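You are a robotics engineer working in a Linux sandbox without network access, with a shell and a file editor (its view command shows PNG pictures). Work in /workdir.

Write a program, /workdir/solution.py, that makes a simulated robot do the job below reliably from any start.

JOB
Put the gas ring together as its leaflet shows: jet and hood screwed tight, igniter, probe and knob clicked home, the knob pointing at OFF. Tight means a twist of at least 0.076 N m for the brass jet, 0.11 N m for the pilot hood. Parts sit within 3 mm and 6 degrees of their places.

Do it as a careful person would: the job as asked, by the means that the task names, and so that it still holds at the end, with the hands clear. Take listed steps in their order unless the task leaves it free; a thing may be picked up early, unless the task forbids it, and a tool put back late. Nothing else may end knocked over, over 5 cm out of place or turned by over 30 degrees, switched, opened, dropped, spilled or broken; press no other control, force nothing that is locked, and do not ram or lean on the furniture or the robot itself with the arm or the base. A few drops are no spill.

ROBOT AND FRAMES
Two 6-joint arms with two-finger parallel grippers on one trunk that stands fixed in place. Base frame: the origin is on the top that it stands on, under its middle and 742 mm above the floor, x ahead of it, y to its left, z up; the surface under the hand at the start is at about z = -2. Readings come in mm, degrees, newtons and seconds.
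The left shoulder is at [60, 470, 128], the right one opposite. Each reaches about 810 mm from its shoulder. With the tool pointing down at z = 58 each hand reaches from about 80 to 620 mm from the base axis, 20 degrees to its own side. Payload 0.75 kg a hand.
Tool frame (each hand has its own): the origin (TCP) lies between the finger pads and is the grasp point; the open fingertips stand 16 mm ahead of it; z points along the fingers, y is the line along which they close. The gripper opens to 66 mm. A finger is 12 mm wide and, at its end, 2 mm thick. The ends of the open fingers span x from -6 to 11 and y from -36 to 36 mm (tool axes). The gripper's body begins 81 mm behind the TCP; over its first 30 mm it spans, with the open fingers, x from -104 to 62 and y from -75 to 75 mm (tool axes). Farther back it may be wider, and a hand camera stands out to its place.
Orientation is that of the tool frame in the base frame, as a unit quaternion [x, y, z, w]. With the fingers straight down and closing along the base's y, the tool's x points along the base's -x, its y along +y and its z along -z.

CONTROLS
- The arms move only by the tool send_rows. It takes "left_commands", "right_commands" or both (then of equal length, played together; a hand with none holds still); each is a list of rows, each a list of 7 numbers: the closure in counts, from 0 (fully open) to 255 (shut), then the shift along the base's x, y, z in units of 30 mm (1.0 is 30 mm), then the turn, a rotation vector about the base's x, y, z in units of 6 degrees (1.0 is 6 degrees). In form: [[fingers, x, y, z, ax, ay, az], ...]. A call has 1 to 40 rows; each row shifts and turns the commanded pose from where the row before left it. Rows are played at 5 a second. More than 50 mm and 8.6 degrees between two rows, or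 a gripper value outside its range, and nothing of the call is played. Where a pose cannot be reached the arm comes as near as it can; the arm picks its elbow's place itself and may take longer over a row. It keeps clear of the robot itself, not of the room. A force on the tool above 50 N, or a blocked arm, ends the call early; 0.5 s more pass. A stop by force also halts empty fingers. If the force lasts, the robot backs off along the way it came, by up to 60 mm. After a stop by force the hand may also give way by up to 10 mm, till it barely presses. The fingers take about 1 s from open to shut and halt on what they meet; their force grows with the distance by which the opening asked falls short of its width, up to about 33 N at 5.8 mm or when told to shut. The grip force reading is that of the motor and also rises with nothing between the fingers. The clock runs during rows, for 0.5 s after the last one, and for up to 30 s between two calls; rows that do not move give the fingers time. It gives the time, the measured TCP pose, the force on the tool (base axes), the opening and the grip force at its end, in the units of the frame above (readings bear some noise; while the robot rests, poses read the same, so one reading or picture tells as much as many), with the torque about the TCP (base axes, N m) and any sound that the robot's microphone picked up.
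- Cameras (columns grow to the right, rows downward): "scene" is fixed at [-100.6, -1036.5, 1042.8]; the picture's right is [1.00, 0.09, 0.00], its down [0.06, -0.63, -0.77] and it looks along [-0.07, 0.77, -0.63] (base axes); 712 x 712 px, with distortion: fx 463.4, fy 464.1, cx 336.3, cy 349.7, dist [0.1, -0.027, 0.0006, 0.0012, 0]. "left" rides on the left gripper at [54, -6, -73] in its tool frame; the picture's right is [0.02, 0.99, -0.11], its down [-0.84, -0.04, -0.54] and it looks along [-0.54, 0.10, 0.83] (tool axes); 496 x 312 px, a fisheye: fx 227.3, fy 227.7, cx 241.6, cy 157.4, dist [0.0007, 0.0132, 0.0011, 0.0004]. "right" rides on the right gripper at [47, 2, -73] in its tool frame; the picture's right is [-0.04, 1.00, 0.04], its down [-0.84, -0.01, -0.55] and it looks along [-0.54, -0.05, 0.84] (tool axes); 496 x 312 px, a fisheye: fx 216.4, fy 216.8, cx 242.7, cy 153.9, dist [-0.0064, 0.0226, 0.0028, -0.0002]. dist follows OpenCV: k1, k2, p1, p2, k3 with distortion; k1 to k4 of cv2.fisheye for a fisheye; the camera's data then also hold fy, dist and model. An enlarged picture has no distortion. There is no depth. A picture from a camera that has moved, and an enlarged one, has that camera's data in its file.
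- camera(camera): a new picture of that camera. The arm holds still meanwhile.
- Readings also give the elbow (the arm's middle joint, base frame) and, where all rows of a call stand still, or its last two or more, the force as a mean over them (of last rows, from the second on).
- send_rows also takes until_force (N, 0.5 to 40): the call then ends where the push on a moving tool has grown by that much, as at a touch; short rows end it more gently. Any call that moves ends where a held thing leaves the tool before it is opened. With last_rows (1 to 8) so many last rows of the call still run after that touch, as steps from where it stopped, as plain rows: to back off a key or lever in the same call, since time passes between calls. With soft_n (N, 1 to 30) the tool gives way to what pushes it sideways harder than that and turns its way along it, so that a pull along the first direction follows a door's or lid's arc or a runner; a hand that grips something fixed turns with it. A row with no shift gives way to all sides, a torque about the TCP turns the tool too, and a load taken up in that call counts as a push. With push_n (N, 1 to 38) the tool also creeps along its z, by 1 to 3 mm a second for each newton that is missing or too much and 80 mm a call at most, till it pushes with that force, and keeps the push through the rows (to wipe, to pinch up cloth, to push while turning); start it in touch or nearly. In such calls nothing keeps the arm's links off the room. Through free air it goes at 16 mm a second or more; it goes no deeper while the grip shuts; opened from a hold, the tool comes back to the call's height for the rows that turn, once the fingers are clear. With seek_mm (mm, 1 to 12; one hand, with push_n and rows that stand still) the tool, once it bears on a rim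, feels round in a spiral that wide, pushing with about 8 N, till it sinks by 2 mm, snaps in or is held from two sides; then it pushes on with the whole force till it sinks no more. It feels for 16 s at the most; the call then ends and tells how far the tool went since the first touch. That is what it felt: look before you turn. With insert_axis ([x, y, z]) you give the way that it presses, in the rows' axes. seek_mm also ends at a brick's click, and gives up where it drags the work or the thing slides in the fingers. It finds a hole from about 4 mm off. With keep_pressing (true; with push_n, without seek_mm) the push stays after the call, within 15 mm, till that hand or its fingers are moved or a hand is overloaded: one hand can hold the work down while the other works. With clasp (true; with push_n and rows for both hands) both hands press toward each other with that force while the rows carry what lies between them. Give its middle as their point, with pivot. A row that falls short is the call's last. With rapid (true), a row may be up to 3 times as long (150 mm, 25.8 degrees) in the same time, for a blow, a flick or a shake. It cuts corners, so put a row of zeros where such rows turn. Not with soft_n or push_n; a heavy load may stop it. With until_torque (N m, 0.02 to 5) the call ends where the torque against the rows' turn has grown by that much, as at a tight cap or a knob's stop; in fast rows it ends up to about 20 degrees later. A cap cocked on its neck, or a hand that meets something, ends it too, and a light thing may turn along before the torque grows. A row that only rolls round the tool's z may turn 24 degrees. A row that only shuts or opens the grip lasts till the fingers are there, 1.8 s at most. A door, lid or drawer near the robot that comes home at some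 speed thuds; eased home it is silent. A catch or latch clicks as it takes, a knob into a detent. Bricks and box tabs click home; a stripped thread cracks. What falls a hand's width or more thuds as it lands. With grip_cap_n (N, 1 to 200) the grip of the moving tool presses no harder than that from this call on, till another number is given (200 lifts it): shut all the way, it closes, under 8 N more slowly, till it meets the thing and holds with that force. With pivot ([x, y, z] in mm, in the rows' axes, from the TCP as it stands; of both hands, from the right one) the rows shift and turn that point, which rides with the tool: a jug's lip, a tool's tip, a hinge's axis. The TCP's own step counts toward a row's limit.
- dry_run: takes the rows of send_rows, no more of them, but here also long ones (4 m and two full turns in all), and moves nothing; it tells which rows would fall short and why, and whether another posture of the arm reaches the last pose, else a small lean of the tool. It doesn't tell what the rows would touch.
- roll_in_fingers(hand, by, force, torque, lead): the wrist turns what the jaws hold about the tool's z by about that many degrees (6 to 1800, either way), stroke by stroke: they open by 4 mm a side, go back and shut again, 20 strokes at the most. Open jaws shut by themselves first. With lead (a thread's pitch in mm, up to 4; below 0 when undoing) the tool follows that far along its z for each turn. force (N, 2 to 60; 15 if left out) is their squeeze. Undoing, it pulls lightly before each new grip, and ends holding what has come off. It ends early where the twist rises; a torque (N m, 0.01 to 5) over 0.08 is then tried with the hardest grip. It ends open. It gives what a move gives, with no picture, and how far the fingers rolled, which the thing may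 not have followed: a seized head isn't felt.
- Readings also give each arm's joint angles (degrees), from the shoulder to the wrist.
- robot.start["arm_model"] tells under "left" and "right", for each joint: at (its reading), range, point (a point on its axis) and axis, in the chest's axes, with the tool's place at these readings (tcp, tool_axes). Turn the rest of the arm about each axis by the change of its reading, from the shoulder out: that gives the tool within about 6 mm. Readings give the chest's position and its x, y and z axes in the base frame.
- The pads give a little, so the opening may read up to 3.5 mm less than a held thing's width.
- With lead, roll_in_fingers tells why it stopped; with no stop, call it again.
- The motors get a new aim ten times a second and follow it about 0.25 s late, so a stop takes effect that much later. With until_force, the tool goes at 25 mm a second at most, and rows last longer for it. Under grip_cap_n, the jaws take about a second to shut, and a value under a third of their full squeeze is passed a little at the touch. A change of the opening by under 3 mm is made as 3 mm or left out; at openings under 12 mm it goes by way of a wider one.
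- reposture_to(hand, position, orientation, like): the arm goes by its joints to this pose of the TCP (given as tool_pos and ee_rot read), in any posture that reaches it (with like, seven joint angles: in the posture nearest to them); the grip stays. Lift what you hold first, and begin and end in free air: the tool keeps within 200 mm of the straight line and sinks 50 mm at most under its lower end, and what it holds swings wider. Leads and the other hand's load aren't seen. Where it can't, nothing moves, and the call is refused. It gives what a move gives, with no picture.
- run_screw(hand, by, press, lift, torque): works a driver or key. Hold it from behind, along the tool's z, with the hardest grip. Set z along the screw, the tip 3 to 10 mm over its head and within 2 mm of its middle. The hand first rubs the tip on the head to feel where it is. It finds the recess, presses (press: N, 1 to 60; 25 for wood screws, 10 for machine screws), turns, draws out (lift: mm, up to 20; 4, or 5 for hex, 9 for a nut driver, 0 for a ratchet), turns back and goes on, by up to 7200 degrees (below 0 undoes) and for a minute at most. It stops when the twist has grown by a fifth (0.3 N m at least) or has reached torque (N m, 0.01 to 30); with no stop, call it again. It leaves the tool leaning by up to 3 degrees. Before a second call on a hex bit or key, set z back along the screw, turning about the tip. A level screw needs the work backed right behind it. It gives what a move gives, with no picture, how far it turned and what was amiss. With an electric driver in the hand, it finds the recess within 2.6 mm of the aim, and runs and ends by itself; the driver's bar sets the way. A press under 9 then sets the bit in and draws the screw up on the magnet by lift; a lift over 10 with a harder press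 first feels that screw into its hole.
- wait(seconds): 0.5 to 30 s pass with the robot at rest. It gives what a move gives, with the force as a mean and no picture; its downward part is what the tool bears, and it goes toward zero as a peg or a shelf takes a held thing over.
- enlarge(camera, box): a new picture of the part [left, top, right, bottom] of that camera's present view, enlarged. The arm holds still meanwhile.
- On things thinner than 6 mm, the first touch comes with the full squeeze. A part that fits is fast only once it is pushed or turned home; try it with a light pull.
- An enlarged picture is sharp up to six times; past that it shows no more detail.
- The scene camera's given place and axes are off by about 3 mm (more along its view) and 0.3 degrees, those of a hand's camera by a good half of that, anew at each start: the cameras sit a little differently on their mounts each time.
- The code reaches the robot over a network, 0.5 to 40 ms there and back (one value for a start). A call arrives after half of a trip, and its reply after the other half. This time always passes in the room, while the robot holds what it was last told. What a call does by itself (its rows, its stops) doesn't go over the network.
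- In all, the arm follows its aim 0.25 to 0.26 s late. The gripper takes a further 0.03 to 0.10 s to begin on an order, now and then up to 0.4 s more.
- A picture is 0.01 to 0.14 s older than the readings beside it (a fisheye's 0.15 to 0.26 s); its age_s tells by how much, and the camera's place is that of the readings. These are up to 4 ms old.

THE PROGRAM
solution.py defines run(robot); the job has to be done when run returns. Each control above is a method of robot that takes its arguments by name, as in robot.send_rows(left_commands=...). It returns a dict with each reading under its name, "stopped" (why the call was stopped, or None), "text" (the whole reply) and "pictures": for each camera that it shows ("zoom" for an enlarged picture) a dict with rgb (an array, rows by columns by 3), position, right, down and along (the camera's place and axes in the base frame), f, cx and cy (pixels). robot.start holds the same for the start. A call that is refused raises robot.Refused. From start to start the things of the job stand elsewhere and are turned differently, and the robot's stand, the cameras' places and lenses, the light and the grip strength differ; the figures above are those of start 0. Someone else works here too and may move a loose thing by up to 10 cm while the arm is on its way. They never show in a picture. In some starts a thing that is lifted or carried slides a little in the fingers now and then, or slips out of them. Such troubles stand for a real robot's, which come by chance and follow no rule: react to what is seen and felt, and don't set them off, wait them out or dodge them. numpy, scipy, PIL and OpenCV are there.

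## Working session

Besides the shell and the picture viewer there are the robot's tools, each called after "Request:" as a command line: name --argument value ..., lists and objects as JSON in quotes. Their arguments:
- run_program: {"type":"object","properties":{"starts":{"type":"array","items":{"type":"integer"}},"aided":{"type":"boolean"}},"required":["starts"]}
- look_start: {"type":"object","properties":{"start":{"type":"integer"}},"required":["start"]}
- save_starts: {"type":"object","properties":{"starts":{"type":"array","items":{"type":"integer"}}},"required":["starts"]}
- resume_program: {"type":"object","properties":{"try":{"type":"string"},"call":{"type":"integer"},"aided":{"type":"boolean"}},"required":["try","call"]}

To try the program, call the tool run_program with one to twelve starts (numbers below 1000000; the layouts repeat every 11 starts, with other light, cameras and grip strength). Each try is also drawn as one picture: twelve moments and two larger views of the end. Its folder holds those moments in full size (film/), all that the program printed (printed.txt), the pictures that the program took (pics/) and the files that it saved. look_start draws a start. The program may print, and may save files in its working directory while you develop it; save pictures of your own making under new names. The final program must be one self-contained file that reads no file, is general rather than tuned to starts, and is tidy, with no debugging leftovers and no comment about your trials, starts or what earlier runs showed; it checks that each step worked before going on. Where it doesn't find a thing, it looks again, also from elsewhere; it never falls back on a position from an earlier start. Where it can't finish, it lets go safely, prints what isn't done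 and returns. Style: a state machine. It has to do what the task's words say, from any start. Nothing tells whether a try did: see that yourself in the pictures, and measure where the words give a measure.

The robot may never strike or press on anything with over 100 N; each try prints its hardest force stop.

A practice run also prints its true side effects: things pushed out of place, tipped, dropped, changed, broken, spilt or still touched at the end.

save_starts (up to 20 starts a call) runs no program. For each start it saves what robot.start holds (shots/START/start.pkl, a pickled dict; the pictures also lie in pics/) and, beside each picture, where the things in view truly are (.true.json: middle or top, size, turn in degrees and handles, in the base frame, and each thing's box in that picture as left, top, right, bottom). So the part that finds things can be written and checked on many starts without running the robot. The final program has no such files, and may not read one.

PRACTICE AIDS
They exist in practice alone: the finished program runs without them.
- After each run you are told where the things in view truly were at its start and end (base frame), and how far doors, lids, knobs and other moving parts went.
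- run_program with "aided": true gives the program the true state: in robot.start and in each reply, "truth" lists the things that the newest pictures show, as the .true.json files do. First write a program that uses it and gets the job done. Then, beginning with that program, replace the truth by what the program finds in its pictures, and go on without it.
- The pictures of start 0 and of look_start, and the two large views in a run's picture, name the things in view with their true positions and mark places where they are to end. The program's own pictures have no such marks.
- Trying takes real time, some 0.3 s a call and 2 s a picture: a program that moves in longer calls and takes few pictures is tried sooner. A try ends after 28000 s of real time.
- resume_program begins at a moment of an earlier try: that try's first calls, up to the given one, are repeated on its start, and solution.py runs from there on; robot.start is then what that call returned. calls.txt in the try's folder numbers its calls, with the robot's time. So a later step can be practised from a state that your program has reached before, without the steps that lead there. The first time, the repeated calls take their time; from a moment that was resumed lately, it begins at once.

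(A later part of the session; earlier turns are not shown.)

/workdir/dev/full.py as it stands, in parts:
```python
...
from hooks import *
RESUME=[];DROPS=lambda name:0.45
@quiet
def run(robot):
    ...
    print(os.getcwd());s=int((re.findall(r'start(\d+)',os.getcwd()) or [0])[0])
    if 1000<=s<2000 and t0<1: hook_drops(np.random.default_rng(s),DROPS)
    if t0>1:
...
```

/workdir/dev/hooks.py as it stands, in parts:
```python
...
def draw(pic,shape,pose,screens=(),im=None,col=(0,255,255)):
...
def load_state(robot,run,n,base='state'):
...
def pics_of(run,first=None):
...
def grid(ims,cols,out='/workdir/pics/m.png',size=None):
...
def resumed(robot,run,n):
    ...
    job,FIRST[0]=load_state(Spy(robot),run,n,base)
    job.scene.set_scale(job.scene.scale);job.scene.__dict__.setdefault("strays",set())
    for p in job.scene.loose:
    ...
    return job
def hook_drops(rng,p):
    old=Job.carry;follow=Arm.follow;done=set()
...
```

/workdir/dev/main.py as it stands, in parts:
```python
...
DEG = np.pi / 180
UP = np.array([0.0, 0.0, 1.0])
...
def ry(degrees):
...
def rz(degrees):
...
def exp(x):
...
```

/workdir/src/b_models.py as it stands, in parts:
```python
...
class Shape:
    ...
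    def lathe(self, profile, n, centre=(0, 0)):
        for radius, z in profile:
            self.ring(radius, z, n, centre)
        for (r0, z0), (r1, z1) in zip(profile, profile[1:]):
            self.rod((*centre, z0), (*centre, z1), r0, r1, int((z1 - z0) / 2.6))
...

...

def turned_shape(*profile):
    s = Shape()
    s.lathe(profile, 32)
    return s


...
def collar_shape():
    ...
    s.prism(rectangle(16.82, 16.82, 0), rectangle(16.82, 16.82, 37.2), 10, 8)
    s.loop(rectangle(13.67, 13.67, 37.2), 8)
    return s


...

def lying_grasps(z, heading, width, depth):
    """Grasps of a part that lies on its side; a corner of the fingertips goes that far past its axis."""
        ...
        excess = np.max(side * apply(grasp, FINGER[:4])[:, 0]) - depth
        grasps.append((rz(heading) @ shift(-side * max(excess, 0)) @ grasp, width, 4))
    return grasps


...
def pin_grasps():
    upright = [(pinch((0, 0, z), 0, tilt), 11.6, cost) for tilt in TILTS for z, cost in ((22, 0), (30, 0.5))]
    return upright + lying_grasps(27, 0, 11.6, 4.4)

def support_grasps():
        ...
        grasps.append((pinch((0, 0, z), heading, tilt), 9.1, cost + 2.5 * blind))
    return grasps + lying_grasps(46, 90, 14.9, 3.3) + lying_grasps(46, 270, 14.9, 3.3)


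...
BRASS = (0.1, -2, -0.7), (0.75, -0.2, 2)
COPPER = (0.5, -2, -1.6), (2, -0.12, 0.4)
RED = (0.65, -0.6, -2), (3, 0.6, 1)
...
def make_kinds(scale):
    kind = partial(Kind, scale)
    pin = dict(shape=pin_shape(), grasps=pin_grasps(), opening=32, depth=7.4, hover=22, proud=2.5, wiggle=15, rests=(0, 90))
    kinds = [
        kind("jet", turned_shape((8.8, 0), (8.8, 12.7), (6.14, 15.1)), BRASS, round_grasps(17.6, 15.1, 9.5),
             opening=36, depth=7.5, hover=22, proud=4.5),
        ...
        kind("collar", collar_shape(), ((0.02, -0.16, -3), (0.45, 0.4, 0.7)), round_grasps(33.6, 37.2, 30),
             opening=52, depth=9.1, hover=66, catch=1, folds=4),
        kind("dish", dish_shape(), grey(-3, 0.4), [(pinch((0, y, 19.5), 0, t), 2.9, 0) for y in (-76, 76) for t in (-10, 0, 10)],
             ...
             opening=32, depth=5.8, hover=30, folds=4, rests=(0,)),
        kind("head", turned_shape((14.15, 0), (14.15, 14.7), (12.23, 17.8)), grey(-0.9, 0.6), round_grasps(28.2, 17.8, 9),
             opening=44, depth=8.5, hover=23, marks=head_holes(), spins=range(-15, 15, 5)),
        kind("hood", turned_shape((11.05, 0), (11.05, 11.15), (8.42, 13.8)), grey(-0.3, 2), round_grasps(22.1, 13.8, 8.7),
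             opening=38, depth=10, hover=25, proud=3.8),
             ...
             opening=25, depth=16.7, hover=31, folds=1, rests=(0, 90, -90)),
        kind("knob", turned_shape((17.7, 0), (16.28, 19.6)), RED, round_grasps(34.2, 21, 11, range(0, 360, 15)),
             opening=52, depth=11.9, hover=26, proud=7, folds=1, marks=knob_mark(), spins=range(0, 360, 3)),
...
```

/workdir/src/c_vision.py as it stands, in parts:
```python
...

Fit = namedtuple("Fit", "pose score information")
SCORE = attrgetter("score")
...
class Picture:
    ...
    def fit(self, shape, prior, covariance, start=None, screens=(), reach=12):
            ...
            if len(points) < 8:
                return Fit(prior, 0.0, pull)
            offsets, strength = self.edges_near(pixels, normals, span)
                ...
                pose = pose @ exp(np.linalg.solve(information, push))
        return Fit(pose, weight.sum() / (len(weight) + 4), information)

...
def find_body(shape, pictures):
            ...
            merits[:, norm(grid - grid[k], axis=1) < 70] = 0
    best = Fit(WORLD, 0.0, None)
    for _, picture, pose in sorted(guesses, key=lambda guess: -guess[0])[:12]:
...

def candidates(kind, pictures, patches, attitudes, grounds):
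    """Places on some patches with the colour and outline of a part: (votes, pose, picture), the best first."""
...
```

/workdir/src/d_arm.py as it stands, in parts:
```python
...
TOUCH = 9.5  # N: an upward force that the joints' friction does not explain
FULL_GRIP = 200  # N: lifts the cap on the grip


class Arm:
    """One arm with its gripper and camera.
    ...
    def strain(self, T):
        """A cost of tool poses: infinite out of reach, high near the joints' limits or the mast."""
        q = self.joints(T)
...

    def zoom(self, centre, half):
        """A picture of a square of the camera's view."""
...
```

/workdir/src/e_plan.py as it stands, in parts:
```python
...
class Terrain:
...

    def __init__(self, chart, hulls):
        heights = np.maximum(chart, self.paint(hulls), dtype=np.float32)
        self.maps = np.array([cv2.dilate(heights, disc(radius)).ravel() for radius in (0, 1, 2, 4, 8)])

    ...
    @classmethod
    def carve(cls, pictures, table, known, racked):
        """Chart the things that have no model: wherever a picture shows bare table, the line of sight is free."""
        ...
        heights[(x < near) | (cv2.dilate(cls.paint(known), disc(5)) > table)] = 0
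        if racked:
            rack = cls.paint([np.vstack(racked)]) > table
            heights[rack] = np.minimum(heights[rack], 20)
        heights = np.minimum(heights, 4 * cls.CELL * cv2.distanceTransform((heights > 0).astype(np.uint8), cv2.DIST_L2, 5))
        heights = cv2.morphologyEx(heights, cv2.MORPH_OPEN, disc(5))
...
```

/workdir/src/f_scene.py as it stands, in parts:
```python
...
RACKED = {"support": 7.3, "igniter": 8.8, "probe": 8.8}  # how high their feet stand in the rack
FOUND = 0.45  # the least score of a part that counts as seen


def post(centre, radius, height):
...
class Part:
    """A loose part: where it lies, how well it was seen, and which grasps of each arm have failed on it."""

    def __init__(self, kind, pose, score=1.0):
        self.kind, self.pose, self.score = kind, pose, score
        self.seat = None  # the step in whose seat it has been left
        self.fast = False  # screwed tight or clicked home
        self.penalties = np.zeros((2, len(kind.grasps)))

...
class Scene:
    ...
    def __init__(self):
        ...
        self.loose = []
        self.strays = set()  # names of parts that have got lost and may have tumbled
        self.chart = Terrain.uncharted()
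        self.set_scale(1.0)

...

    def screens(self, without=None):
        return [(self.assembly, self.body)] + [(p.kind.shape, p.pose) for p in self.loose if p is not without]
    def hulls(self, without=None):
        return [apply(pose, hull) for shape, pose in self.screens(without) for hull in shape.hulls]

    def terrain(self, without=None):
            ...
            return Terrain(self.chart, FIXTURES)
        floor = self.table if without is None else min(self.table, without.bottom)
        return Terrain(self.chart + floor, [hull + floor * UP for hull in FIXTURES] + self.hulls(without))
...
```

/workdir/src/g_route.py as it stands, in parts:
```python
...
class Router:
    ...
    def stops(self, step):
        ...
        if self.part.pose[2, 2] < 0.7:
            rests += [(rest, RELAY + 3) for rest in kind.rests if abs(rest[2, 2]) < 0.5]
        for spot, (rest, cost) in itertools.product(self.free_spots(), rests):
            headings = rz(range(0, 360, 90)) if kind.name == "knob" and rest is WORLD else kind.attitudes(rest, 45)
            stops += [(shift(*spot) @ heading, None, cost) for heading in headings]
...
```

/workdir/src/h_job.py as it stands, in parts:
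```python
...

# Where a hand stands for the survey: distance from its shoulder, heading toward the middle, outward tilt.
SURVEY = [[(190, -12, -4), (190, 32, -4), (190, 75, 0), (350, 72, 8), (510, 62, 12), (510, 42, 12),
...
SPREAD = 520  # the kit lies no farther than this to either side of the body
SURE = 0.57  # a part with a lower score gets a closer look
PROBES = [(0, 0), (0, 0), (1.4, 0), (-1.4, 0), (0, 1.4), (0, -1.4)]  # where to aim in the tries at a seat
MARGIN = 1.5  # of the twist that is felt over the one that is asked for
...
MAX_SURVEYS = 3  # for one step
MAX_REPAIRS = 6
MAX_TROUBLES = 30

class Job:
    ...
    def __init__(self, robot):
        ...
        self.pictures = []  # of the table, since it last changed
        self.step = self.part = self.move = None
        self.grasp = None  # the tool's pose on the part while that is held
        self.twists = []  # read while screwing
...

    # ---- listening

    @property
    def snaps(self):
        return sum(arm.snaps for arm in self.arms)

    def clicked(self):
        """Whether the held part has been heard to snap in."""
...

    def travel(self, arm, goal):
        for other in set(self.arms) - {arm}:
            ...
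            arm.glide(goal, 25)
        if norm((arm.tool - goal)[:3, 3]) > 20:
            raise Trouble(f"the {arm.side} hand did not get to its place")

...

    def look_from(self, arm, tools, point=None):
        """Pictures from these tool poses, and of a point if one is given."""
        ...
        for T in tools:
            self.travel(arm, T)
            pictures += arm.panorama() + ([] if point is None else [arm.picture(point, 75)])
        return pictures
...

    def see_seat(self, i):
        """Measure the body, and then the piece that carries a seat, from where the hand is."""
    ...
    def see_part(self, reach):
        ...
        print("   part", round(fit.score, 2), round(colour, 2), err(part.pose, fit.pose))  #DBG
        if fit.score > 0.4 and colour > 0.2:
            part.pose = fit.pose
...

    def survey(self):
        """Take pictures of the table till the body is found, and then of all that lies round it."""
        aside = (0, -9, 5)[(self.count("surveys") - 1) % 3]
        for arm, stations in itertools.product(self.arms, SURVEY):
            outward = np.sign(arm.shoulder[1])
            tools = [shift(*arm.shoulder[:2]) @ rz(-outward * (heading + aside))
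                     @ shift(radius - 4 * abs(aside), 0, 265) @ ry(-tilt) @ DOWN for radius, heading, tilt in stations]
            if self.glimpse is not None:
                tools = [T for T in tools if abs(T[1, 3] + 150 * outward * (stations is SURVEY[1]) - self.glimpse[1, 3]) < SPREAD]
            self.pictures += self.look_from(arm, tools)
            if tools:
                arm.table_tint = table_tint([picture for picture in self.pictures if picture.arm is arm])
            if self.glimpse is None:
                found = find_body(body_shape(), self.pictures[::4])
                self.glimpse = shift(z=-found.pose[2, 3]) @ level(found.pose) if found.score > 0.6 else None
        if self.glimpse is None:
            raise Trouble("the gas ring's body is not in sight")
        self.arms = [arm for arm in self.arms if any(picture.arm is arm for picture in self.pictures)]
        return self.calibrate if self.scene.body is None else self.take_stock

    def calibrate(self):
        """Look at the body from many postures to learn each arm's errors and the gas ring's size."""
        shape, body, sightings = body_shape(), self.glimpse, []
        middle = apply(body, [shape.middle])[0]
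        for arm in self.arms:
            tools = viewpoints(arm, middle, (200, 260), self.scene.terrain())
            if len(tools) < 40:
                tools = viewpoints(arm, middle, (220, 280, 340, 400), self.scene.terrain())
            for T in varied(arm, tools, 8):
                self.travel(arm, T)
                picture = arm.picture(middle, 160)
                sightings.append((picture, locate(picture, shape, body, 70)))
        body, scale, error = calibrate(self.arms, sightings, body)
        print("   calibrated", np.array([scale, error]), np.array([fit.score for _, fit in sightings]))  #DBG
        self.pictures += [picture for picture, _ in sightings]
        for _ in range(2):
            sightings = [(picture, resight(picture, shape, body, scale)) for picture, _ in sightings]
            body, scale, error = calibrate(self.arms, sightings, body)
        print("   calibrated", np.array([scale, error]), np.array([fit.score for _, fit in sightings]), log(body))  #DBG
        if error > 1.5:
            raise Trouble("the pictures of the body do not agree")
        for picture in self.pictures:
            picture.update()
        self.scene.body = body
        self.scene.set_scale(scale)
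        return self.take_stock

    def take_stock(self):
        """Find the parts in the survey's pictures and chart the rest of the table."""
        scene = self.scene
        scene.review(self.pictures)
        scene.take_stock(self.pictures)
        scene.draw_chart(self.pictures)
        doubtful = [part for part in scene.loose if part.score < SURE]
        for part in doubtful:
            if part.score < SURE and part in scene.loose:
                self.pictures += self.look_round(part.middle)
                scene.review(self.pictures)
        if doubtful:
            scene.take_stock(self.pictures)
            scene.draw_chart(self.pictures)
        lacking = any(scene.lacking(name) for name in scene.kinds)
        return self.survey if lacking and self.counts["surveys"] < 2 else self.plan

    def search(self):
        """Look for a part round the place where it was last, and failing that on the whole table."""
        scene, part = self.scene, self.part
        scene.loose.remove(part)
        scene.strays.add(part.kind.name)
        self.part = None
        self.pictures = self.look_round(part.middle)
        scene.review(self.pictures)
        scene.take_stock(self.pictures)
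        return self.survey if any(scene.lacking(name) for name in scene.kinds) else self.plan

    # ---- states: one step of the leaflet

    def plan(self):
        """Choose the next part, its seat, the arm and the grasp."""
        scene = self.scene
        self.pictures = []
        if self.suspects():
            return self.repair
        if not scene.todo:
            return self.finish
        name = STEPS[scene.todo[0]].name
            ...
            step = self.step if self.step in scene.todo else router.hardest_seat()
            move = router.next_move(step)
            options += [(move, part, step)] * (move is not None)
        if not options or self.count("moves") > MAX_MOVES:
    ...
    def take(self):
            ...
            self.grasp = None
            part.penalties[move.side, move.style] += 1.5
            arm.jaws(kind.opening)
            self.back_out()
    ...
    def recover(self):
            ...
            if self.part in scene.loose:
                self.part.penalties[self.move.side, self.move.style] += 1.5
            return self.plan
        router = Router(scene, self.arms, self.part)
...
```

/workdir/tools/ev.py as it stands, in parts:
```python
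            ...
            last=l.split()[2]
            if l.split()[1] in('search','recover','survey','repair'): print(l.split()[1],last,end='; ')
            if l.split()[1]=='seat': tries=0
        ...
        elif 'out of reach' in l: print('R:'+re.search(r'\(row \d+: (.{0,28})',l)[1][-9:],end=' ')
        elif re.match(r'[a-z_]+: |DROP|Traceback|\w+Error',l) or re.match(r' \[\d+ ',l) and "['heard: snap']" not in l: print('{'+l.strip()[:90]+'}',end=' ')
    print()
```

View /workdir/pics/m.png

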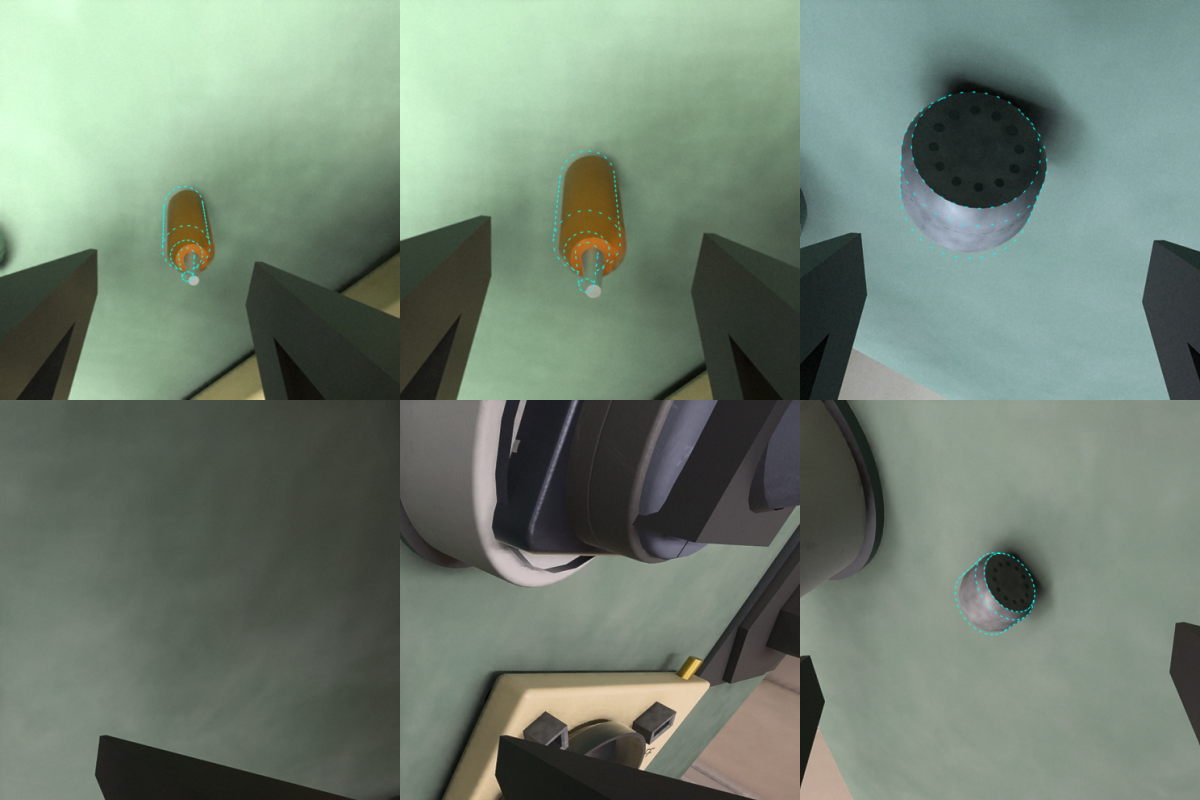

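```bash
cd /workdir && cat tools/ed.py tools/build.py && cp -r src /tmp/src_ctx7_start && cat > /tmp/e1.py <<'EOF'
import sys; sys.path.insert(0,'/workdir/tools')
from ed import *
B='/workdir/src/b_models.py'
sub(B,'''        for radius, z in profile:
            self.ring(radius, z, n, centre)
        for (r0''','''        slopes = np.arctan2(*np.diff(profile, axis=0).T)
        for (radius, z), bend in zip(profile, [1, *abs(np.diff(slopes)), 1]):
            if bend > 23 * DEG:  # a gentler one shows no edge
                self.ring(radius, z, n, centre)
        for (r0''')
sub(B,'''def turned_shape(*profile):
    s = Shape()
    s.lathe(profile, 32)
''','''def turned_shape(bore, *profile):
    s = Shape()
    s.lathe(profile, 32)
    s.ring(bore, 0, 32)
''')
sub(B,'''    s.loop(rectangle(13.67, 13.67, 37.2), 8)
''','''    for z in (0, 37.2):
        s.loop(rectangle(13.67, 13.67, z), 8)
''')
sub(B,'turned_shape((8.8, 0), (8.8, 12.7)','turned_shape(4.75, (8.3, 0), (8.8, 1.3), (8.8, 12.7)')
sub(B,'turned_shape((14.15, 0), (14.15, 14.7), (12.23, 17.8)), grey(-0.9, 0.6), round_grasps(28.2, 17.8, 9),\n             opening','turned_shape(9, (12.6, 0), (14.15, 4.2), (14.15, 14.7), (12.23, 17.8)), grey(-0.9, 0.6),\n             round_grasps(28.2, 17.8, 9), opening')
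sub(B,'turned_shape((11.05, 0)','turned_shape(3.85, (11.05, 0)')
sub(B,'turned_shape((17.7, 0)','turned_shape(5.1, (17.7, 0)')
sub(B,'catch=1, folds=4)','catch=1, folds=4, rests=(0, 90))')
sub(B,'return upright + lying_grasps(27, 0, 11.6, 4.4)','return upright + [grasp for z in (11, 19, 27, 34) for grasp in lying_grasps(z, 0, 11.6, 4.4, 4 + abs(z - 25) / 4)]')
sub(B,'def lying_grasps(z, heading, width, depth):','def lying_grasps(z, heading, width, depth, cost=4):')
sub(B,'@ grasp, width, 4))','@ grasp, width, cost))')
sub(B,'opening=32, depth=7.4','opening=25, depth=7.4')
sub(B,'COPPER = (0.5,','COPPER = (0.4,')
sub(B,'''    return grasps + lying_grasps(46, 90, 14.9, 3.3) + lying_grasps(46, 270, 14.9, 3.3)
''','''    for heading, (z, cost) in itertools.product((90, 270), ((46, 4), (60, 5), (28, 8), (10, 12))):
        grasps += lying_grasps(z, heading, 14.9, 3.3, cost)
    for heading, tilt, point in itertools.product((0, 180), range(0, 360, 30), ((0, 0, 10), (0, 0, 48), (0, 0, 80), (-35, 0, 83))):
        grasps.append((pinch(point, heading, tilt), 9.1, 24))
    return grasps
''')
D='/workdir/src/d_arm.py'
sub(D,'''FULL_GRIP = 200  # N: lifts the cap on the grip
''','''FULL_GRIP = 200  # N: lifts the cap on the grip
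# Points on the hand, and how far the robot keeps them from its mast's axis.
BUMPERS = np.array([(0, -34, -9, 70), (0, 34, -9, 70), (0, -63, -101, 44), (0, 63, -101, 44), (-87, 0, -159, 40), (0, 0, -124, 73)])
''')
between(D,'''        """A cost of tool poses: infinite''','''    def zoom(''','''        """A cost of tool poses: infinite out of reach, high near the joints' limits, the mast or the shoulder."""
        q, foot = self.joints(T), self.shoulder[:2]
        out = (T[..., :3, 3] - HAND * T[..., :3, 2])[..., :2] - foot
        along = np.clip(-out @ foot / (out * out).sum(-1), 0, 1)
        forearm = norm(foot + along[..., None] * out, axis=-1, keepdims=True) - 60
        points = apply(links(self.shoulder, q)[1], BUMPERS[:, :3])[..., :2]
        hand = (np.minimum(norm(points, axis=-1), norm(points - foot, axis=-1) - 78) - BUMPERS[:, 3]).min(-1, keepdims=True)
        room = np.concatenate([np.minimum(q - LOWER_LIMITS, UPPER_LIMITS - q) / DEG, forearm / 2, hand], -1)
        squeeze = np.clip(1 - room / 15, 0, 1)
        return np.where(room.min(-1) < 0, np.inf, (squeeze + 2 * squeeze ** 3).sum(-1))

''')
EOF
python3 /tmp/e1.py; sed -n 48,66p src/d_arm.py
```

```text
def sub(p,*pairs):
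    p='/workdir/'+p;s=open(p).read()
    for a,b in zip(pairs[::2],pairs[1::2]):
        assert s.count(a)==1,(s.count(a),a)
        s=s.replace(a,b)
    open(p,'w').write(s)
def between(p,a,b,new):
    p='/workdir/'+p;s=open(p).read();i=s.index(a);j=s.index(b,i+1) if b else len(s)
    open(p,'w').write(s[:i]+new+s[j:])
import glob,sys
src='\n\n\n'.join(open(f).read().strip('\n') for f in sorted(glob.glob('/workdir/src/[a-z]_*.py')))+'\n'
open('/workdir/dev/main.py','w').write(src)
if 'final' in sys.argv:
    src=''.join(l for l in src.splitlines(True) if '#DBG' not in l);open('/workdir/solution.py','w').write(src)
compile(src,'main','exec');print(src.count('\n'),'lines')
        return solve(self.shoulder, inv(self.stand) @ T) - self.offsets

    def strain(self, T):
        """A cost of tool poses: infinite out of reach, high near the joints' limits or the mast."""
        q = self.joints(T)
        out = (T[..., :3, 3] - HAND * T[..., :3, 2] - self.shoulder)[..., :2]
        along = np.clip(-out @ self.shoulder[:2] / (out * out).sum(-1), 0, 1)
        mast = norm(self.shoulder[:2] + along[..., None] * out, axis=-1, keepdims=True)
        room = np.concatenate([np.minimum(q - LOWER_LIMITS, UPPER_LIMITS - q) / DEG, (mast - 75) / 2], -1)
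        return np.where(room.min(-1) < 0, np.inf, np.clip(1 - room / 15, 0, 1).sum(-1))

    def zoom(self, centre, half):
        """A picture of a square of the camera's view."""
        if not self.calm:
            self.note(self.robot.wait(seconds=0.5))
            self.calm = True
        size = np.array(self.lens["rgb"].shape[1::-1])
        half = np.clip(half, 42, size[1] / 2)
        centre = np.clip(centre, half, size - half)Traceback (most recent call last):
  File "/tmp/e1.py", line 4, in <module>
    sub(B,'''        for radius, z in profile:
    ~~~^^^^^^^^^^^^^^^^^^^^^^^^^^^^^^^^^^^^^^^
                self.ring(radius, z, n, centre)
                ^^^^^^^^^^^^^^^^^^^^^^^^^^^^^^^
    ...<3 lines>...
                    self.ring(radius, z, n, centre)
                    ^^^^^^^^^^^^^^^^^^^^^^^^^^^^^^^
            for (r0''')
            ^^^^^^^^^^^
  File "/workdir/tools/ed.py", line 2, in sub
    p='/workdir/'+p;s=open(p).read()
                      ~~~~^^^
FileNotFoundError: [Errno 2] No such file or directory: '/workdir//workdir/src/b_models.py'
```

```bash
cd /workdir && sed -i "s#'/workdir/src/#'src/#" /tmp/e1.py && python3 /tmp/e1.py && cat > /tmp/e2.py <<'EOF'
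import sys; sys.path.insert(0,'/workdir/tools')
from ed import *
C='src/c_vision.py'
sub(C,'Fit = namedtuple("Fit", "pose score information")','''# score: the share of a shape's visible edges that the picture bears out; samples: how many points those edges have.
Fit = namedtuple("Fit", "pose score samples information")''',
'return Fit(prior, 0.0, pull)','return Fit(prior, 0.0, 0, pull)',
'(len(weight) + 4), information)','(len(weight) + 4), len(weight), information)',
'Fit(WORLD, 0.0, None)','Fit(WORLD, 0.0, 0, None)')
between(C,'def candidates(',None,'''def candidates(kind, pictures, patches, attitudes, grounds, tinted):
    """Places on some patches with the colour and outline of a part: (votes, pose, picture), the best first.

    tinted is the share of the part that may be off its colour, as metal is where it mirrors the table.
    """
    hits = []
    for patch in patches:
        for picture in best_pictures(pictures, patch + PATCH[::35] + kind.shape.middle * UP, 3):
            if not picture.share(kind.colour, apply(shift(*patch) @ attitudes[0], kind.core) + PATCH[::5, None]).any():
                continue
            for pose in shift(*patch) @ attitudes:
                shifts = PATCH[picture.share(kind.colour, apply(pose, kind.core) + PATCH[:, None]) + tinted > 0.85]
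                halos = picture.halo(apply(pose, kind.shape.corners)) + shifts[:, None]
                shifts = shifts[sum(picture.share(colour, halos) for colour in grounds) > 0.25]
                if len(shifts):
                    hits.append((*picture.vote(kind.shape, pose, shifts), picture))
    return sorted(hits, key=lambda hit: -hit[0])


def confirm(kind, pose, pictures, grounds, tinted, screens):
    """Try a part's pose on those pictures in which nothing hides it; gives their scores and a better pose."""
    scores = []
    for picture in pictures:
        if picture.shows(apply(pose, kind.core), screens).mean() < 0.6:
            continue
        start = picture.search(kind.shape, [pose], 5, screens)[0][1]
        fit = picture.fit(kind.shape, pose, spread(pose, (5, 5, 0.5), (0.5, 0.5, 5)), start, screens, 6)
        pose = fit.pose if fit.score > 0.4 else pose
        halo = picture.halo(apply(fit.pose, kind.shape.corners))
        scores.append(fit.score * min(1, tinted + picture.share(kind.colour, apply(fit.pose, kind.core)))
                      * min(1, 0.55 + 0.6 * sum(picture.share(colour, halo) for colour in grounds)))
    return scores, pose


def detect(kind, pictures, patches, attitudes, grounds, tinted, screens, tries):
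    """Look for a kind of part that lies on surfaces of some colours; gives (score, pose) for each place."""
    found, tried = [], []
    for _, pose, picture in candidates(kind, pictures, patches, attitudes, grounds, tinted):
        fresh = sum(norm(pose[:3, 3] - other) < 14 for other in tried) < 2
        if len(found) < tries and fresh and picture.shows(apply(pose, kind.core), screens).mean() > 0.6:
            tried.append(pose[:3, 3])
            views = [picture, *best_pictures(pictures, apply(pose, kind.shape.corners), 3)[::-1]]
            scores, pose = confirm(kind, pose, views, grounds, tinted, screens)
            found.append((sum(scores) / max(len(scores), 2.2), pose))
    return found


def settle(kind, place, pictures, screens):
    """Find how a part lies near a place on the ground, level or leaning, from near pictures: (score, pose)."""
    leans = [exp([0, 0, 0, *axis]) for ring in range(1 + int(kind.shape.radius / 25))
             for axis in circle(15 * DEG * ring, 0, max(6 * ring, 1))]
    options = []
    for rest, first in itertools.product(kind.rests, range(len(pictures))):
        poses = (np.array(leans)[:, None] @ kind.attitudes(rest)).reshape(-1, 4, 4)
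        poses[:, :3, 3] += place - apply(poses, kind.shape.corners).min(1) * UP
        for _, pose in pictures[first].search(kind.shape, poses, 16, screens)[:2]:
            fits = []
            for k in range(2 * len(pictures)):
                picture = pictures[(first + k) % len(pictures)]
                fits.append(picture.match(kind, [pose], 9 - k, [6 - k] * 3, [8 - k] * 3, screens=screens))
                pose = fits[-1].pose if fits[-1].score > 0.3 else pose
            scores, samples = np.array([(fit.score, fit.samples) for fit in fits[len(pictures):]]).T
            options.append(((scores - 0.35) @ samples, scores @ samples / (samples.sum() + 10), pose))
    return max(options, key=lambda option: option[0], default=(0, 0, None))[1:]
''')
E='src/e_plan.py'
sub(E,'''    def __init__(self, chart, hulls):
        heights = np.maximum(chart, self.paint(hulls), dtype=np.float32)
''','''    def __init__(self, chart, hulls, ground=-np.inf):
        heights = np.maximum(chart, self.paint(hulls), dtype=np.float32)
        heights[abs(heights - ground) < 3] = ground  # the surface that a part lies on is as high as the part says
''',
'def carve(cls, pictures, table, known, racked):','def carve(cls, pictures, table, known):',
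'''        if racked:
            rack = cls.paint([np.vstack(racked)]) > table
            heights[rack] = np.minimum(heights[rack], 20)
''','')
F='src/f_scene.py'
sub(F,'''FOUND = 0.45  # the least score of a part that counts as seen
''','''FOUND = 0.45  # the least score of a part that counts as seen
SURE = 0.57  # a part with a lower score gets a closer look
''',
'''    """A loose part: where it lies, how well it was seen, and which grasps of each arm have failed on it."""

    def __init__(self, kind, pose, score=1.0):
        self.kind, self.pose, self.score = kind, pose, score
''','''    """A loose part: where it lies, how well it was seen, and which grasps of each arm have failed on it."""

    def __init__(self, kind, pose, score=1.0, tumbled=False):
        self.kind, self.pose, self.score = kind, pose, score
        self.tumbled = tumbled  # how it lies is yet to be seen from near
        self.examined = False
''',
'''        self.chart = Terrain.uncharted()
''','''        self.ruled_out = []  # places where a close look showed no such part
        self.rack = []  # the solids of its board and holders
        self.chart = Terrain.uncharted()
''',
'''for shape, pose in self.screens(without) for hull in shape.hulls]
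''','''for shape, pose in self.screens(without) for hull in shape.hulls] + self.rack
''')
between(F,'''        floor = self.table if without is None''',None,'''        ground = self.table if without is None else without.bottom
        floor = min(self.table, ground)
        return Terrain(self.chart + floor, [hull + floor * UP for hull in FIXTURES] + self.hulls(without), ground)

    def vacant(self, part):
        """Whether nothing else is known to be at a part's place."""
        core = apply(part.pose, part.kind.core)
        if self.strays and self.chart[tuple(Terrain.cells(part.middle))] > core[:, 2].max() - self.table + 28:
            return False
        return (all(norm(part.middle - place) > 15 for place in self.ruled_out)
                and all(shape.holds(apply(inv(T), core), 1).mean() <= 0.2 for shape, T in self.screens()))

    def sightings(self, name, pictures, patches, height, tumbled):
        """What may be lacking parts of one name at one height, upright or tumbled."""
        kind, wanted = self.kinds[name], self.lacking(name)
        return [Part(kind, pose, score, tumbled) for rest in kind.rests[:None if tumbled else 1] if wanted > 0
                for score, pose in detect(kind, pictures, patches + height * self.scale * UP, kind.attitudes(rest),
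                                          grounds_at(height), 0.65 if tumbled else 0.3, self.screens(), 10 + 6 * wanted)]

    def admit(self, parts, least):
        for part in sorted(parts, key=SCORE, reverse=True):
            if part.score > .4 and self.vacant(part): print("   found", part.kind.name, round(part.score, 2), part.middle, part.pose[:3, 2], "OK" if part.score > least and self.lacking(part.kind.name) > 0 else "")  #DBG
            if part.score > least and self.lacking(part.kind.name) > 0 and self.vacant(part):
                self.loose.append(part)

    def take_stock(self, pictures):
        """Look for the parts that are not accounted for: first as they usually stand, then in any way."""
        patches = box(range(-36, 700, 48), self.centre[1] + np.arange(-624, 625, 48), (self.table,))
        bare = [all(p.share(TABLE, patch + 1.6 * PATCH) > 0.985 for p in best_pictures(pictures, patch + PATCH[::35], 2))
                for patch in patches]
        patches = patches[~np.array(bare)]
        for name in LARGEST_FIRST:
            if name not in self.strays:
                self.admit(self.sightings(name, pictures, patches, RACKED.get(name, 0), False), FOUND)
        on_body = patches[self.body_shape.holds(apply(inv(self.body), patches), 24)]
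        levels = (patches, 0), (patches, RACKED["support"]), (on_body, DECK), (on_body, DECK + 7)
        for name in LARGEST_FIRST:
            self.admit([part for level in levels for part in self.sightings(name, pictures, *level, True)], 0.33)

    def review(self, pictures):
        """Forget the loose parts that the pictures show not to be at their places."""
        for part in [part for part in self.loose if part.seat is None and not part.tumbled]:
            views = best_pictures(pictures, apply(part.pose, part.kind.shape.corners), 3)
            scores, _ = confirm(part.kind, part.pose, views, grounds_at(part.bottom - self.table),
                                0.65 if part.examined else 0.3, self.screens(part))
            print("   review", part.kind.name, round(part.score, 2), np.array(scores)) if scores else 0  #DBG
            if len(scores) > 1:
                part.score = np.mean(sorted(scores)[-2:])
            if part.score < FOUND - 0.1 * part.examined:
                self.loose.remove(part)

    def settle(self, part, pictures):
        """Find from near pictures how a tumbled part lies, or that it is not there."""
        part.score, pose = settle(part.kind, np.r_[part.middle[:2], part.bottom], pictures, self.screens(part))
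        if part.score > FOUND:
            part.pose, part.tumbled = pose, False
        else:
            self.loose.remove(part)
            self.ruled_out.append(part.middle)
        print("   settled", part.kind.name, round(part.score, 2), part.middle, part.pose[2, :3], round(part.bottom - self.table, 1))  #DBG

    def draw_chart(self, pictures):
        """Place the rack by the parts that stand in it, and chart all that has no model."""
        racked = [level(part.pose) for part in self.loose if part.kind.name in RACKED and part.pose[2, 2] > 0.95]
        if len(racked) >= max(len(self.rack) - 1, 1):
            self.rack = [apply(pose, box((-10, 10), (-9, 9), (0, 15))) for pose in racked]
            self.rack.append(np.vstack([post(pose[:2, 3], 35, 6) for pose in racked]) + self.table * UP)
        self.chart = Terrain.carve(pictures, self.table, self.hulls())
''')
H='src/h_job.py'
sub(H,'''SURE = 0.57  # a part with a lower score gets a closer look
''','')
between(H,'''    def survey(self):''','''        body, scale, error = calibrate(self.arms, sightings, body)
        print''','''    def survey(self):
        """Take pictures of the table till the body is found, and then of all that lies round it."""
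        aside = (0, -9, 5)[(self.count("surveys") - 1) % 3]
        for arm, (stations, span) in itertools.product(self.arms, SURVEY):
            tools = [shift(*arm.shoulder[:2]) @ rz(-np.sign(arm.shoulder[1]) * (heading + aside))
                     @ shift(radius - 4 * abs(aside), 0, 265) @ ry(-tilt) @ DOWN for radius, heading, tilt in stations]
            tools = [T for T in tools if self.glimpse is None or abs((T - self.glimpse)[1, 3]) < span]
            self.pictures += self.look_from(arm, tools)
            if tools:
                arm.table_tint = table_tint([picture for picture in self.pictures if picture.arm is arm])
            if self.glimpse is None:
                found = find_body(body_shape(), self.pictures[::4])
                self.glimpse = shift(z=-found.pose[2, 3]) @ level(found.pose) if found.score > 0.6 else None
        if self.glimpse is None:
            raise Trouble("the gas ring's body is not in sight")
        self.surveyed = True
        return self.calibrate if self.scene.body is None else self.take_stock

    def calibrate(self):
        """Look at the body from many postures to learn each arm's errors and the gas ring's size."""
        shape, pictures = body_shape(), []
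        middle = apply(self.glimpse, [shape.middle])[0]
        arms = [arm for arm in self.arms if any(picture.arm is arm for picture in self.pictures)]
        for arm in arms:
            tools = viewpoints(arm, middle, (200, 260), self.scene.terrain())
            if len(tools) < 40:
                tools = viewpoints(arm, middle, (220, 280, 340, 400), self.scene.terrain())
            for T in varied(arm, tools, 8):
                self.travel(arm, T)
                pictures.append(arm.picture(middle, 160))
        body = max(self.glimpse @ rz([0, 90, 180, 270]), key=lambda T: sum(locate(p, shape, T, 70).score for p in pictures[:3]))
        sightings = [(picture, locate(picture, shape, body, 70)) for picture in pictures]
''')
sub(H,'''        body, scale, error = calibrate(self.arms, sightings, body)
        print("   calibrated", np.array([scale, error]), np.array([fit.score for _, fit in sightings]))  #DBG
        self.pictures += [picture for picture, _ in sightings]
        for _ in range(2):
            sightings = [(picture, resight(picture, shape, body, scale)) for picture, _ in sightings]
            body, scale, error = calibrate(self.arms, sightings, body)
''','''        body, scale, error = calibrate(arms, sightings, body)
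        print("   calibrated", np.array([scale, error]), np.array([fit.score for _, fit in sightings]))  #DBG
        for _ in range(2):
            sightings = [(picture, resight(picture, shape, body, scale)) for picture in pictures]
            body, scale, error = calibrate(arms, sightings, body)
''','''        for picture in self.pictures:
            picture.update()
        self.scene.body = body
''','''        self.pictures += pictures
        for picture in self.pictures:
            picture.update()
        self.arms, self.scene.body = arms, body
''')
between(H,'''    def take_stock(self):''','''    # ---- states: one step''','''    def take_stock(self):
        """Find the parts in the pictures and, after a survey, chart the rest of the table."""
        self.scene.review(self.pictures)
        self.scene.take_stock(self.pictures)
        if self.surveyed:
            self.scene.draw_chart(self.pictures)
        return self.examine

    def examine(self):
        """Take a close look at each part that is in doubt."""
        scene = self.scene
        part = next((part for part in scene.loose if not part.examined and (part.tumbled or part.score < SURE)), None)
        if part is None:
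            return self.survey if scene.incomplete and self.counts["surveys"] < 2 else self.plan
        if part.tumbled and self.count(("looks", self.counts["surveys"])) > MAX_LOOKS:
            scene.loose.remove(part)
            return self.examine
        pictures = self.look_round(part.middle, part.kind.shape.radius + 28)
        self.pictures += pictures
        if part.tumbled:
            scene.settle(part, pictures[4::5])
        else:
            scene.review(self.pictures)
        part.examined = True
        return self.examine if part in scene.loose else self.take_stock

    def search(self):
        """Look for a part round the place where it was last."""
        scene, part = self.scene, self.part
        scene.loose.remove(part)
        scene.strays.add(part.kind.name)
        scene.ruled_out.clear()
        del self.counts["looks", self.counts["surveys"]]
        self.part, self.surveyed = None, False
        self.pictures = self.look_round(part.middle, 75)
        return self.take_stock

''')
between(H,'''    def look_from(''','''    def see_seat(''','''    def look_from(self, arm, tools, ball=None):
        """Pictures from these tool poses: the panorama, and then the ball (point, radius) if one is given."""
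        pictures = []
        arm.set_jaws(66)
        for T in tools:
            self.travel(arm, T, np.inf)
            pictures += arm.panorama() + ([arm.picture(*ball)] if ball else [])
        return pictures

    def look_round(self, point, radius):
        """Near pictures of a place from three sides."""
        terrain = self.scene.terrain()
        for distances in ((170, 220), (280, 340)):
            tools, arm = max(((viewpoints(arm, point, distances, terrain), arm) for arm in self.arms), key=lambda item: len(item[0]))
            if len(tools) > 8:
                break
        rays = (tools @ arm.mount)[:, :3, 3] - point
        rays /= norm(rays, axis=1, keepdims=True)
        merits = -0.05 * norm(arm.joints(tools) - arm.q, axis=1)
        chosen, gaps = [], rays[:, 2] * 2
        for _ in range(min(3, len(tools))):
            chosen.append((gaps + merits).argmax())
            gaps = norm(rays[:, None] - rays[chosen], axis=2).prod(1) ** (1 / len(chosen))
        return self.look_from(arm, tools[chosen], (point, radius))

''')
sub(H,'def travel(self, arm, goal):','def travel(self, arm, goal, slack=20):','''[:3, 3]) > 20:
            raise''','''[:3, 3]) > slack:
            raise''','''                self.travel(arm, T)
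                pictures''','''                self.travel(arm, T, np.inf)
                pictures''','''            self.travel(arm, T)
            picture = arm.picture(scene.centre''','''            self.travel(arm, T, np.inf)
            picture = arm.picture(scene.centre''',
'if fit.score > 0.4 and colour > 0.2:','if fit.score > (0.4 if colour > 0.2 else 0.52):',
'''        self.step = self.part = self.move = None
''','''        self.surveyed = False  # whether those show all of it
        self.step = self.part = self.move = None
''')
between(H,'# Where a hand stands for the survey','PROBES =','''# Where a hand stands for the survey (distance from its shoulder, heading toward the middle, outward tilt):
# on its inner and on its outer side, and from how far beside the body these are needed.
SURVEY = [([(190, -12, -4), (190, 32, -4), (190, 75, 0), (350, 72, 8), (510, 62, 12), (510, 42, 12),
            (350, 45, 8), (450, 22, 8), (340, 12, 8), (430, -10, 8)], 520),
          ([(350, -45, 8), (510, -38, 12), (510, -62, 12), (350, -72, 8), (190, -65, 0)], 370)]
''')
sub(F,'''    def screens(self''','''    @property
    def incomplete(self):
        return any(self.lacking(name) > 0 for name in self.kinds)

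    def screens(self''')
EOF
python3 /tmp/e2.py && python3 tools/build.py
```

```text
2121 lines
```

```bash
cd /workdir && cat > /tmp/e3.py <<'EOF'
import sys; sys.path.insert(0,'/workdir/tools')
from ed import *
F='src/f_scene.py';H='src/h_job.py';G='src/g_route.py'
sub(F,'self.strays = set()  # names of parts that have got lost and may have tumbled','self.strays = {}  # by name, the last part that got lost and may have tumbled',
'''                self.loose.append(part)

    def take_stock''','''                self.loose.append(part)
                stray = self.strays.get(part.kind.name)
                if stray and norm(stray.middle - part.middle) < 10:
                    part.penalties = stray.penalties

    def take_stock''')
sub(H,'scene.strays.add(part.kind.name)','scene.strays[part.kind.name] = part',
'''        scene, part = self.scene, self.part
        scene.loose.remove(part)
        scene.strays''','''        scene, part = self.scene, self.part
        self.blame_grasp()
        scene.loose.remove(part)
        scene.strays''',
'''            part.penalties[move.side, move.style] += 1.5
''','''            self.blame_grasp()
''','''                self.part.penalties[self.move.side, self.move.style] += 1.5
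''','''                self.blame_grasp()
''','''    # ---- listening
''','''    def blame_grasp(self):
        self.part.penalties[self.move.side, self.move.style] += 2.5

    # ---- listening
''','''MAX_REPAIRS = 6
''','''MAX_LOOKS = 5  # at what may be a lost part, between two surveys
MAX_REPAIRS = 6
''','move = router.next_move(step)\n','move = router.next_move(step) or router.next_move(step, set_down=True)\n')
sub(G,'''            rests += [(rest, RELAY + 3) for rest in kind.rests if abs(rest[2, 2]) < 0.5]
''','''            rests += [(rest, RELAY + 3) for rest in kind.rests if abs(rest[2, 2]) < 0.5]
            rests.append((shift(z=-self.part.bottom) @ self.part.pose, RELAY + 25))  # as it is, though it may fall over
''')
sub('dev/hooks.py','job.scene.__dict__.setdefault("strays",set())','''upgrade(job)''','''def hook_drops(''','''def upgrade(job):
    sc=job.scene
    if not isinstance(sc.__dict__.get('strays'),dict): sc.strays={}
    sc.__dict__.setdefault('ruled_out',[]);sc.__dict__.setdefault('rack',[]);job.__dict__.setdefault('surveyed',False)
    for p in sc.loose+[job.part]*(job.part is not None): p.__dict__.setdefault('tumbled',False);p.__dict__.setdefault('examined',False)
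def hook_skips():
    old=Job.finish
    Scene.todo=property(lambda s:[i for i in range(len(STEPS)) if i not in s.mounted and i not in s.__dict__.get('skipped',())])
    def finish(job):
        sc=job.scene
        if sc.body is None or not sc.todo or job.grasp is not None: return old(job)
        names={STEPS[sc.todo[0]].name}
        for s in STEPS:
            if s.base in names: names.add(s.name)
        print('SKIP:',names);sc.skipped=sc.__dict__.get('skipped',set())|{i for i in sc.todo if STEPS[i].name in names}
        job.counts.clear();job.part=None
        return job.plan
    finish.__name__='finish';Job.finish=finish
def hook_drops(''')
sub('dev/full.py','if 1000<=s<2000 and t0<1: hook_drops(np.random.default_rng(s),DROPS)','''if 1000<=s<2000 and t0<1: hook_drops(np.random.default_rng(s),DROPS);main.MAX_TROUBLES=99
    if 1000<=s<2000: hook_skips()''',"DROPS=lambda name:0.45","DROPS=lambda name:{'head':.35,'support':.45,'dish':.3}.get(name,.6)")
sub('tools/ev.py',"'survey','repair')","'survey','repair','examine_')","DROP|Traceback","DROP|SKIP| settled|Traceback")
EOF
python3 /tmp/e3.py && python3 tools/build.py && cat > dev/t17.py <<'EOF'
import sys; sys.path.insert(0,'/workdir/dev')
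from hooks import *
# replays the pictures of a search offline
def case(run,n0):
    job,_=load_state(None,run,n0);upgrade(job);sc=job.scene;sc.set_scale(sc.scale)
    for p in sc.loose: p.kind=sc.kinds[p.kind.name]
    pics=[]
    for n,state,j,p in pics_of(run):
        if n>n0: pics.append(p)
        if len(pics)==15: break
    sc.loose.remove(job.part);sc.strays[job.part.kind.name]=job.part;job.part.penalties=np.zeros((2,len(job.part.kind.grasps)))
    t=time.time();print('==',run,n0);sc.take_stock(pics);t1=time.time();ims=[]
    for part in [p for p in sc.loose if p.tumbled]:
        views=best_pictures(pics,apply(part.pose,part.kind.shape.corners),3);sc.settle(part,views);print('   times',round(t1-t),round(time.time()-t1))
        for v in views:
            u=np.clip(v.project(part.middle[None])[0].astype(int),100,396);ims.append(draw(v,part.kind.shape,part.pose,sc.screens(part))[u[1]-100:u[1]+100,u[0]-100:u[0]+100])
    return (ims+[np.zeros((200,200,3),np.uint8)]*3)[:3]
if __name__=='__main__':
    L=[('033_start1005',166),('033_start1005',702),('033_start1001',1237),('033_start1010',214),('033_start1010',1409),('033_start25',940),('033_start1007',214),('033_start1007',537),('033_start1011',640),('033_start1010',721)]
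    k=int(sys.argv[1]);ims=[]
    for c in L[k::2]: ims+=case(*c)
    grid([np.vstack(ims[i:i+3]) for i in range(0,len(ims),3)],5,f'/workdir/pics/m{k}.png')
EOF
cd dev && export OMP_NUM_THREADS=1 OPENBLAS_NUM_THREADS=1 && (python3 t17.py 0 > /tmp/o0 2>&1 & python3 t17.py 1 > /tmp/o1 2>&1; wait) ; cat /tmp/o0 /tmp/o1 | cut -c1-120; python3 -c "
import cv2,numpy as np
cv2.imwrite('/workdir/pics/m.png',np.hstack([cv2.imread(f'/workdir/pics/m{k}.png') for k in (0,1)]))"
```

```text
2130 lines
== 033_start1005 166
   found jet 0.77 [ 83.04 -50.79   1.45] [-0.01  0.    1.  ] OK
   settled jet 0.75 [ 82.94 -50.9    1.87] [0.02 0.   1.  ] -0.6
   times 7 2
== 033_start1001 1237
   found head 0.73 [444.94 118.03   7.33] [ 0.  0. -1.] OK
   found head 0.51 [375.8  115.09  51.9 ] [0.66 0.75 0.03] 
   found head 0.51 [375.73 115.16  51.82] [0.66 0.75 0.03] 
   found head 0.51 [ 396.96 -280.58   12.76] [ 0.99 -0.13  0.03] 
   found head 0.51 [ 397.05 -279.79   13.03] [ 0.99 -0.13  0.03] 
   found head 0.49 [319.84 197.42  51.44] [0.86 0.51 0.  ] 
   found head 0.48 [375.34 114.61  52.02] [-0.8 -0.6  0. ] 
   found head 0.47 [ 398.79 -262.85   19.3 ] [ 0.99 -0.12  0.02] 
   found head 0.45 [ 399.22 -259.75   19.63] [ 0.99 -0.12  0.03] 
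   found head 0.43 [291.11 156.08  52.26] [ 0.7  -0.72  0.01] 
   found head 0.43 [ 394.27 -165.3    19.94] [ 0.99 -0.14 -0.  ] 
   found head 0.43 [369.97 133.5   50.77] [-0.65 -0.76 -0.  ] 
   found head 0.42 [382.04 129.35  51.29] [0.58 0.81 0.01] 
   found head 0.42 [369.95 133.4   50.66] [-0.65 -0.76 -0.  ] 
   found head 0.42 [ 393.58 -307.6    12.15] [ 0.99 -0.11  0.  ] 
   settled head 0.68 [445.37 118.06   7.34] [ 0.   -0.01 -1.  ] 0.0
   times 52 2
== 033_start1010 1409
   found head 0.72 [401.39 -26.44  12.12] [ 0.01  0.01 -1.  ] OK
   found head 0.54 [544.17  11.54  17.66] [-0.26  0.96  0.03] 
   found head 0.53 [546.39 -79.79  19.44] [-0.04 -1.    0.03] 
   found head 0.5 [292.7  171.26  50.87] [-0.96 -0.28  0.01] 
   found head 0.5 [303.05 147.67  44.76] [ 0.01 -0.    1.  ] 
   found head 0.46 [543.5  -79.99  12.14] [-0.04 -1.    0.02] 
   found head 0.46 [304.47 140.46  50.42] [ 0.47 -0.88 -0.  ] 
   found head 0.45 [303.06 148.29  44.47] [ 0.  0. -1.] 
   found head 0.44 [303.46 141.99  50.52] [0.76 0.64 0.  ] 
   found head 0.44 [303.22 147.95  44.79] [ 0.01 -0.01 -1.  ] 
   found head 0.44 [303.19 141.    50.34] [-0.83 -0.56  0.02] 
   found head 0.44 [300.22 157.26  50.03] [0.81 0.59 0.  ] 
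   found head 0.44 [369.53  73.42  50.31] [-1.    0.07  0.02] 
   found head 0.42 [538.04 -79.77  11.06] [-0.05 -1.    0.03] 
   found head 0.41 [372.81  78.1   43.  ] [ 1.   -0.05  0.  ] 
   found head 0.41 [593.91 -75.42  11.61] [-0.    1.   -0.01] 
   found head 0.41 [370.86  85.13  43.22] [ 1.   -0.09  0.01] 
   found head 0.4 [369.6   78.1   43.47] [-0.99  0.1   0.01] 
   settled head 0.68 [402.17 -25.04   4.87] [-0. -0. -1.] -0.3
   times 53 4
== 033_start1007 214
   found jet 0.63 [124.69  73.74   5.18] [-1.    0.05 -0.01] OK
   found jet 0.47 [369.   176.69  44.49] [-0.    0.01 -1.  ] 
   found jet 0.47 [364.87 172.05  46.92] [-0.93 -0.37  0.  ] 
   found jet 0.44 [ 302.6  -107.38   43.95] [ 0. -0. -1.] 
   found jet 0.43 [ 333.28 -116.03   37.77] [-0. -0. -1.] 
   found jet 0.42 [393.37 -61.86  12.75] [ 0. -0.  1.] 
   found jet 0.42 [132.97  67.68  13.17] [ 0.01  0.   -1.  ] 
   found jet 0.41 [366.31 174.5   46.18] [-0.78 -0.63 -0.  ] 
   found jet 0.4 [393.43 -61.64  12.75] [0. 0. 1.] 
   settled jet 0.62 [123.43  74.73   3.17] [ 0.    1.   -0.03] -3.6
   times 14 0
== 033_start1011 640
   found igniter 0.58 [ 429.55 -144.45   11.09] [-0.83  0.56  0.  ] OK
   found igniter 0.46 [300.97   3.73  44.21] [-0.98  0.21 -0.02] 
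   found igniter 0.43 [284.48   6.43  45.5 ] [ 0.99  0.16 -0.  ] 
   settled igniter 0.58 [ 431.09 -143.8    10.07] [ 0.23  0.97 -0.01] 6.3
   times 32 4
== 033_start1005 702
   found igniter 0.53 [ 305.05 -136.62    7.07] [-0.15  0.99 -0.01] OK
   found igniter 0.4 [391.49 192.95  34.43] [ 0.84 -0.54  0.01] 
   settled igniter 0.56 [ 306.6  -137.12    5.76] [ 0.24  0.97 -0.03] 4.8
   times 46 4
== 033_start1010 214
   found jet 0.73 [181.09  14.46   2.6 ] [-0.  0. -1.] OK
   found jet 0.46 [132.81 162.17  43.58] [0.01 0.01 1.  ] 
   found jet 0.45 [189.42  23.27  11.14] [ 0.01  0.   -1.  ] 
   found jet 0.44 [190.3   24.24  11.96] [ 0.    0.01 -1.  ] 
   found jet 0.42 [136.03  43.45  45.26] [ 0.09 -0.99  0.06] 
   found jet 0.42 [133.21 160.36  43.09] [-0.01 -0.   -1.  ] 
   found jet 0.41 [155.2   46.    11.98] [-0.99 -0.14 -0.02] 
   found jet 0.41 [141.63 159.59  44.3 ] [ 0.99 -0.15  0.  ] 
   settled jet 0.72 [179.53  13.1    2.14] [-0.01  0.01 -1.  ] -1.5
   times 17 2
== 033_start25 940
   found head 0.66 [113.23 -40.48   8.74] [ 0.79  0.61 -0.01] OK
   found head 0.45 [140.33 208.12  43.77] [ 0.95 -0.3   0.01] 
   found head 0.43 [ 293.71 -111.23   11.7 ] [-0.01 -0.   -1.  ] 
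   settled head 0.7 [113.79 -40.21   9.04] [-0.  1.  0.] -0.7
   times 28 4
== 033_start1007 537
   found probe 0.68 [ 411.38 -214.49   10.34] [ 0.39  0.92 -0.01] OK
   settled probe 0.64 [ 411.63 -214.92   10.78] [-0.    1.   -0.01] 7.0
   times 4 4
== 033_start1010 721
   found collar 0.77 [178.09 349.91  15.58] [-0.01  0.    1.  ] OK
   settled collar 0.73 [178.11 349.88  15.6 ] [ 0.01 -0.    1.  ] 0.4
   times 53 3
```

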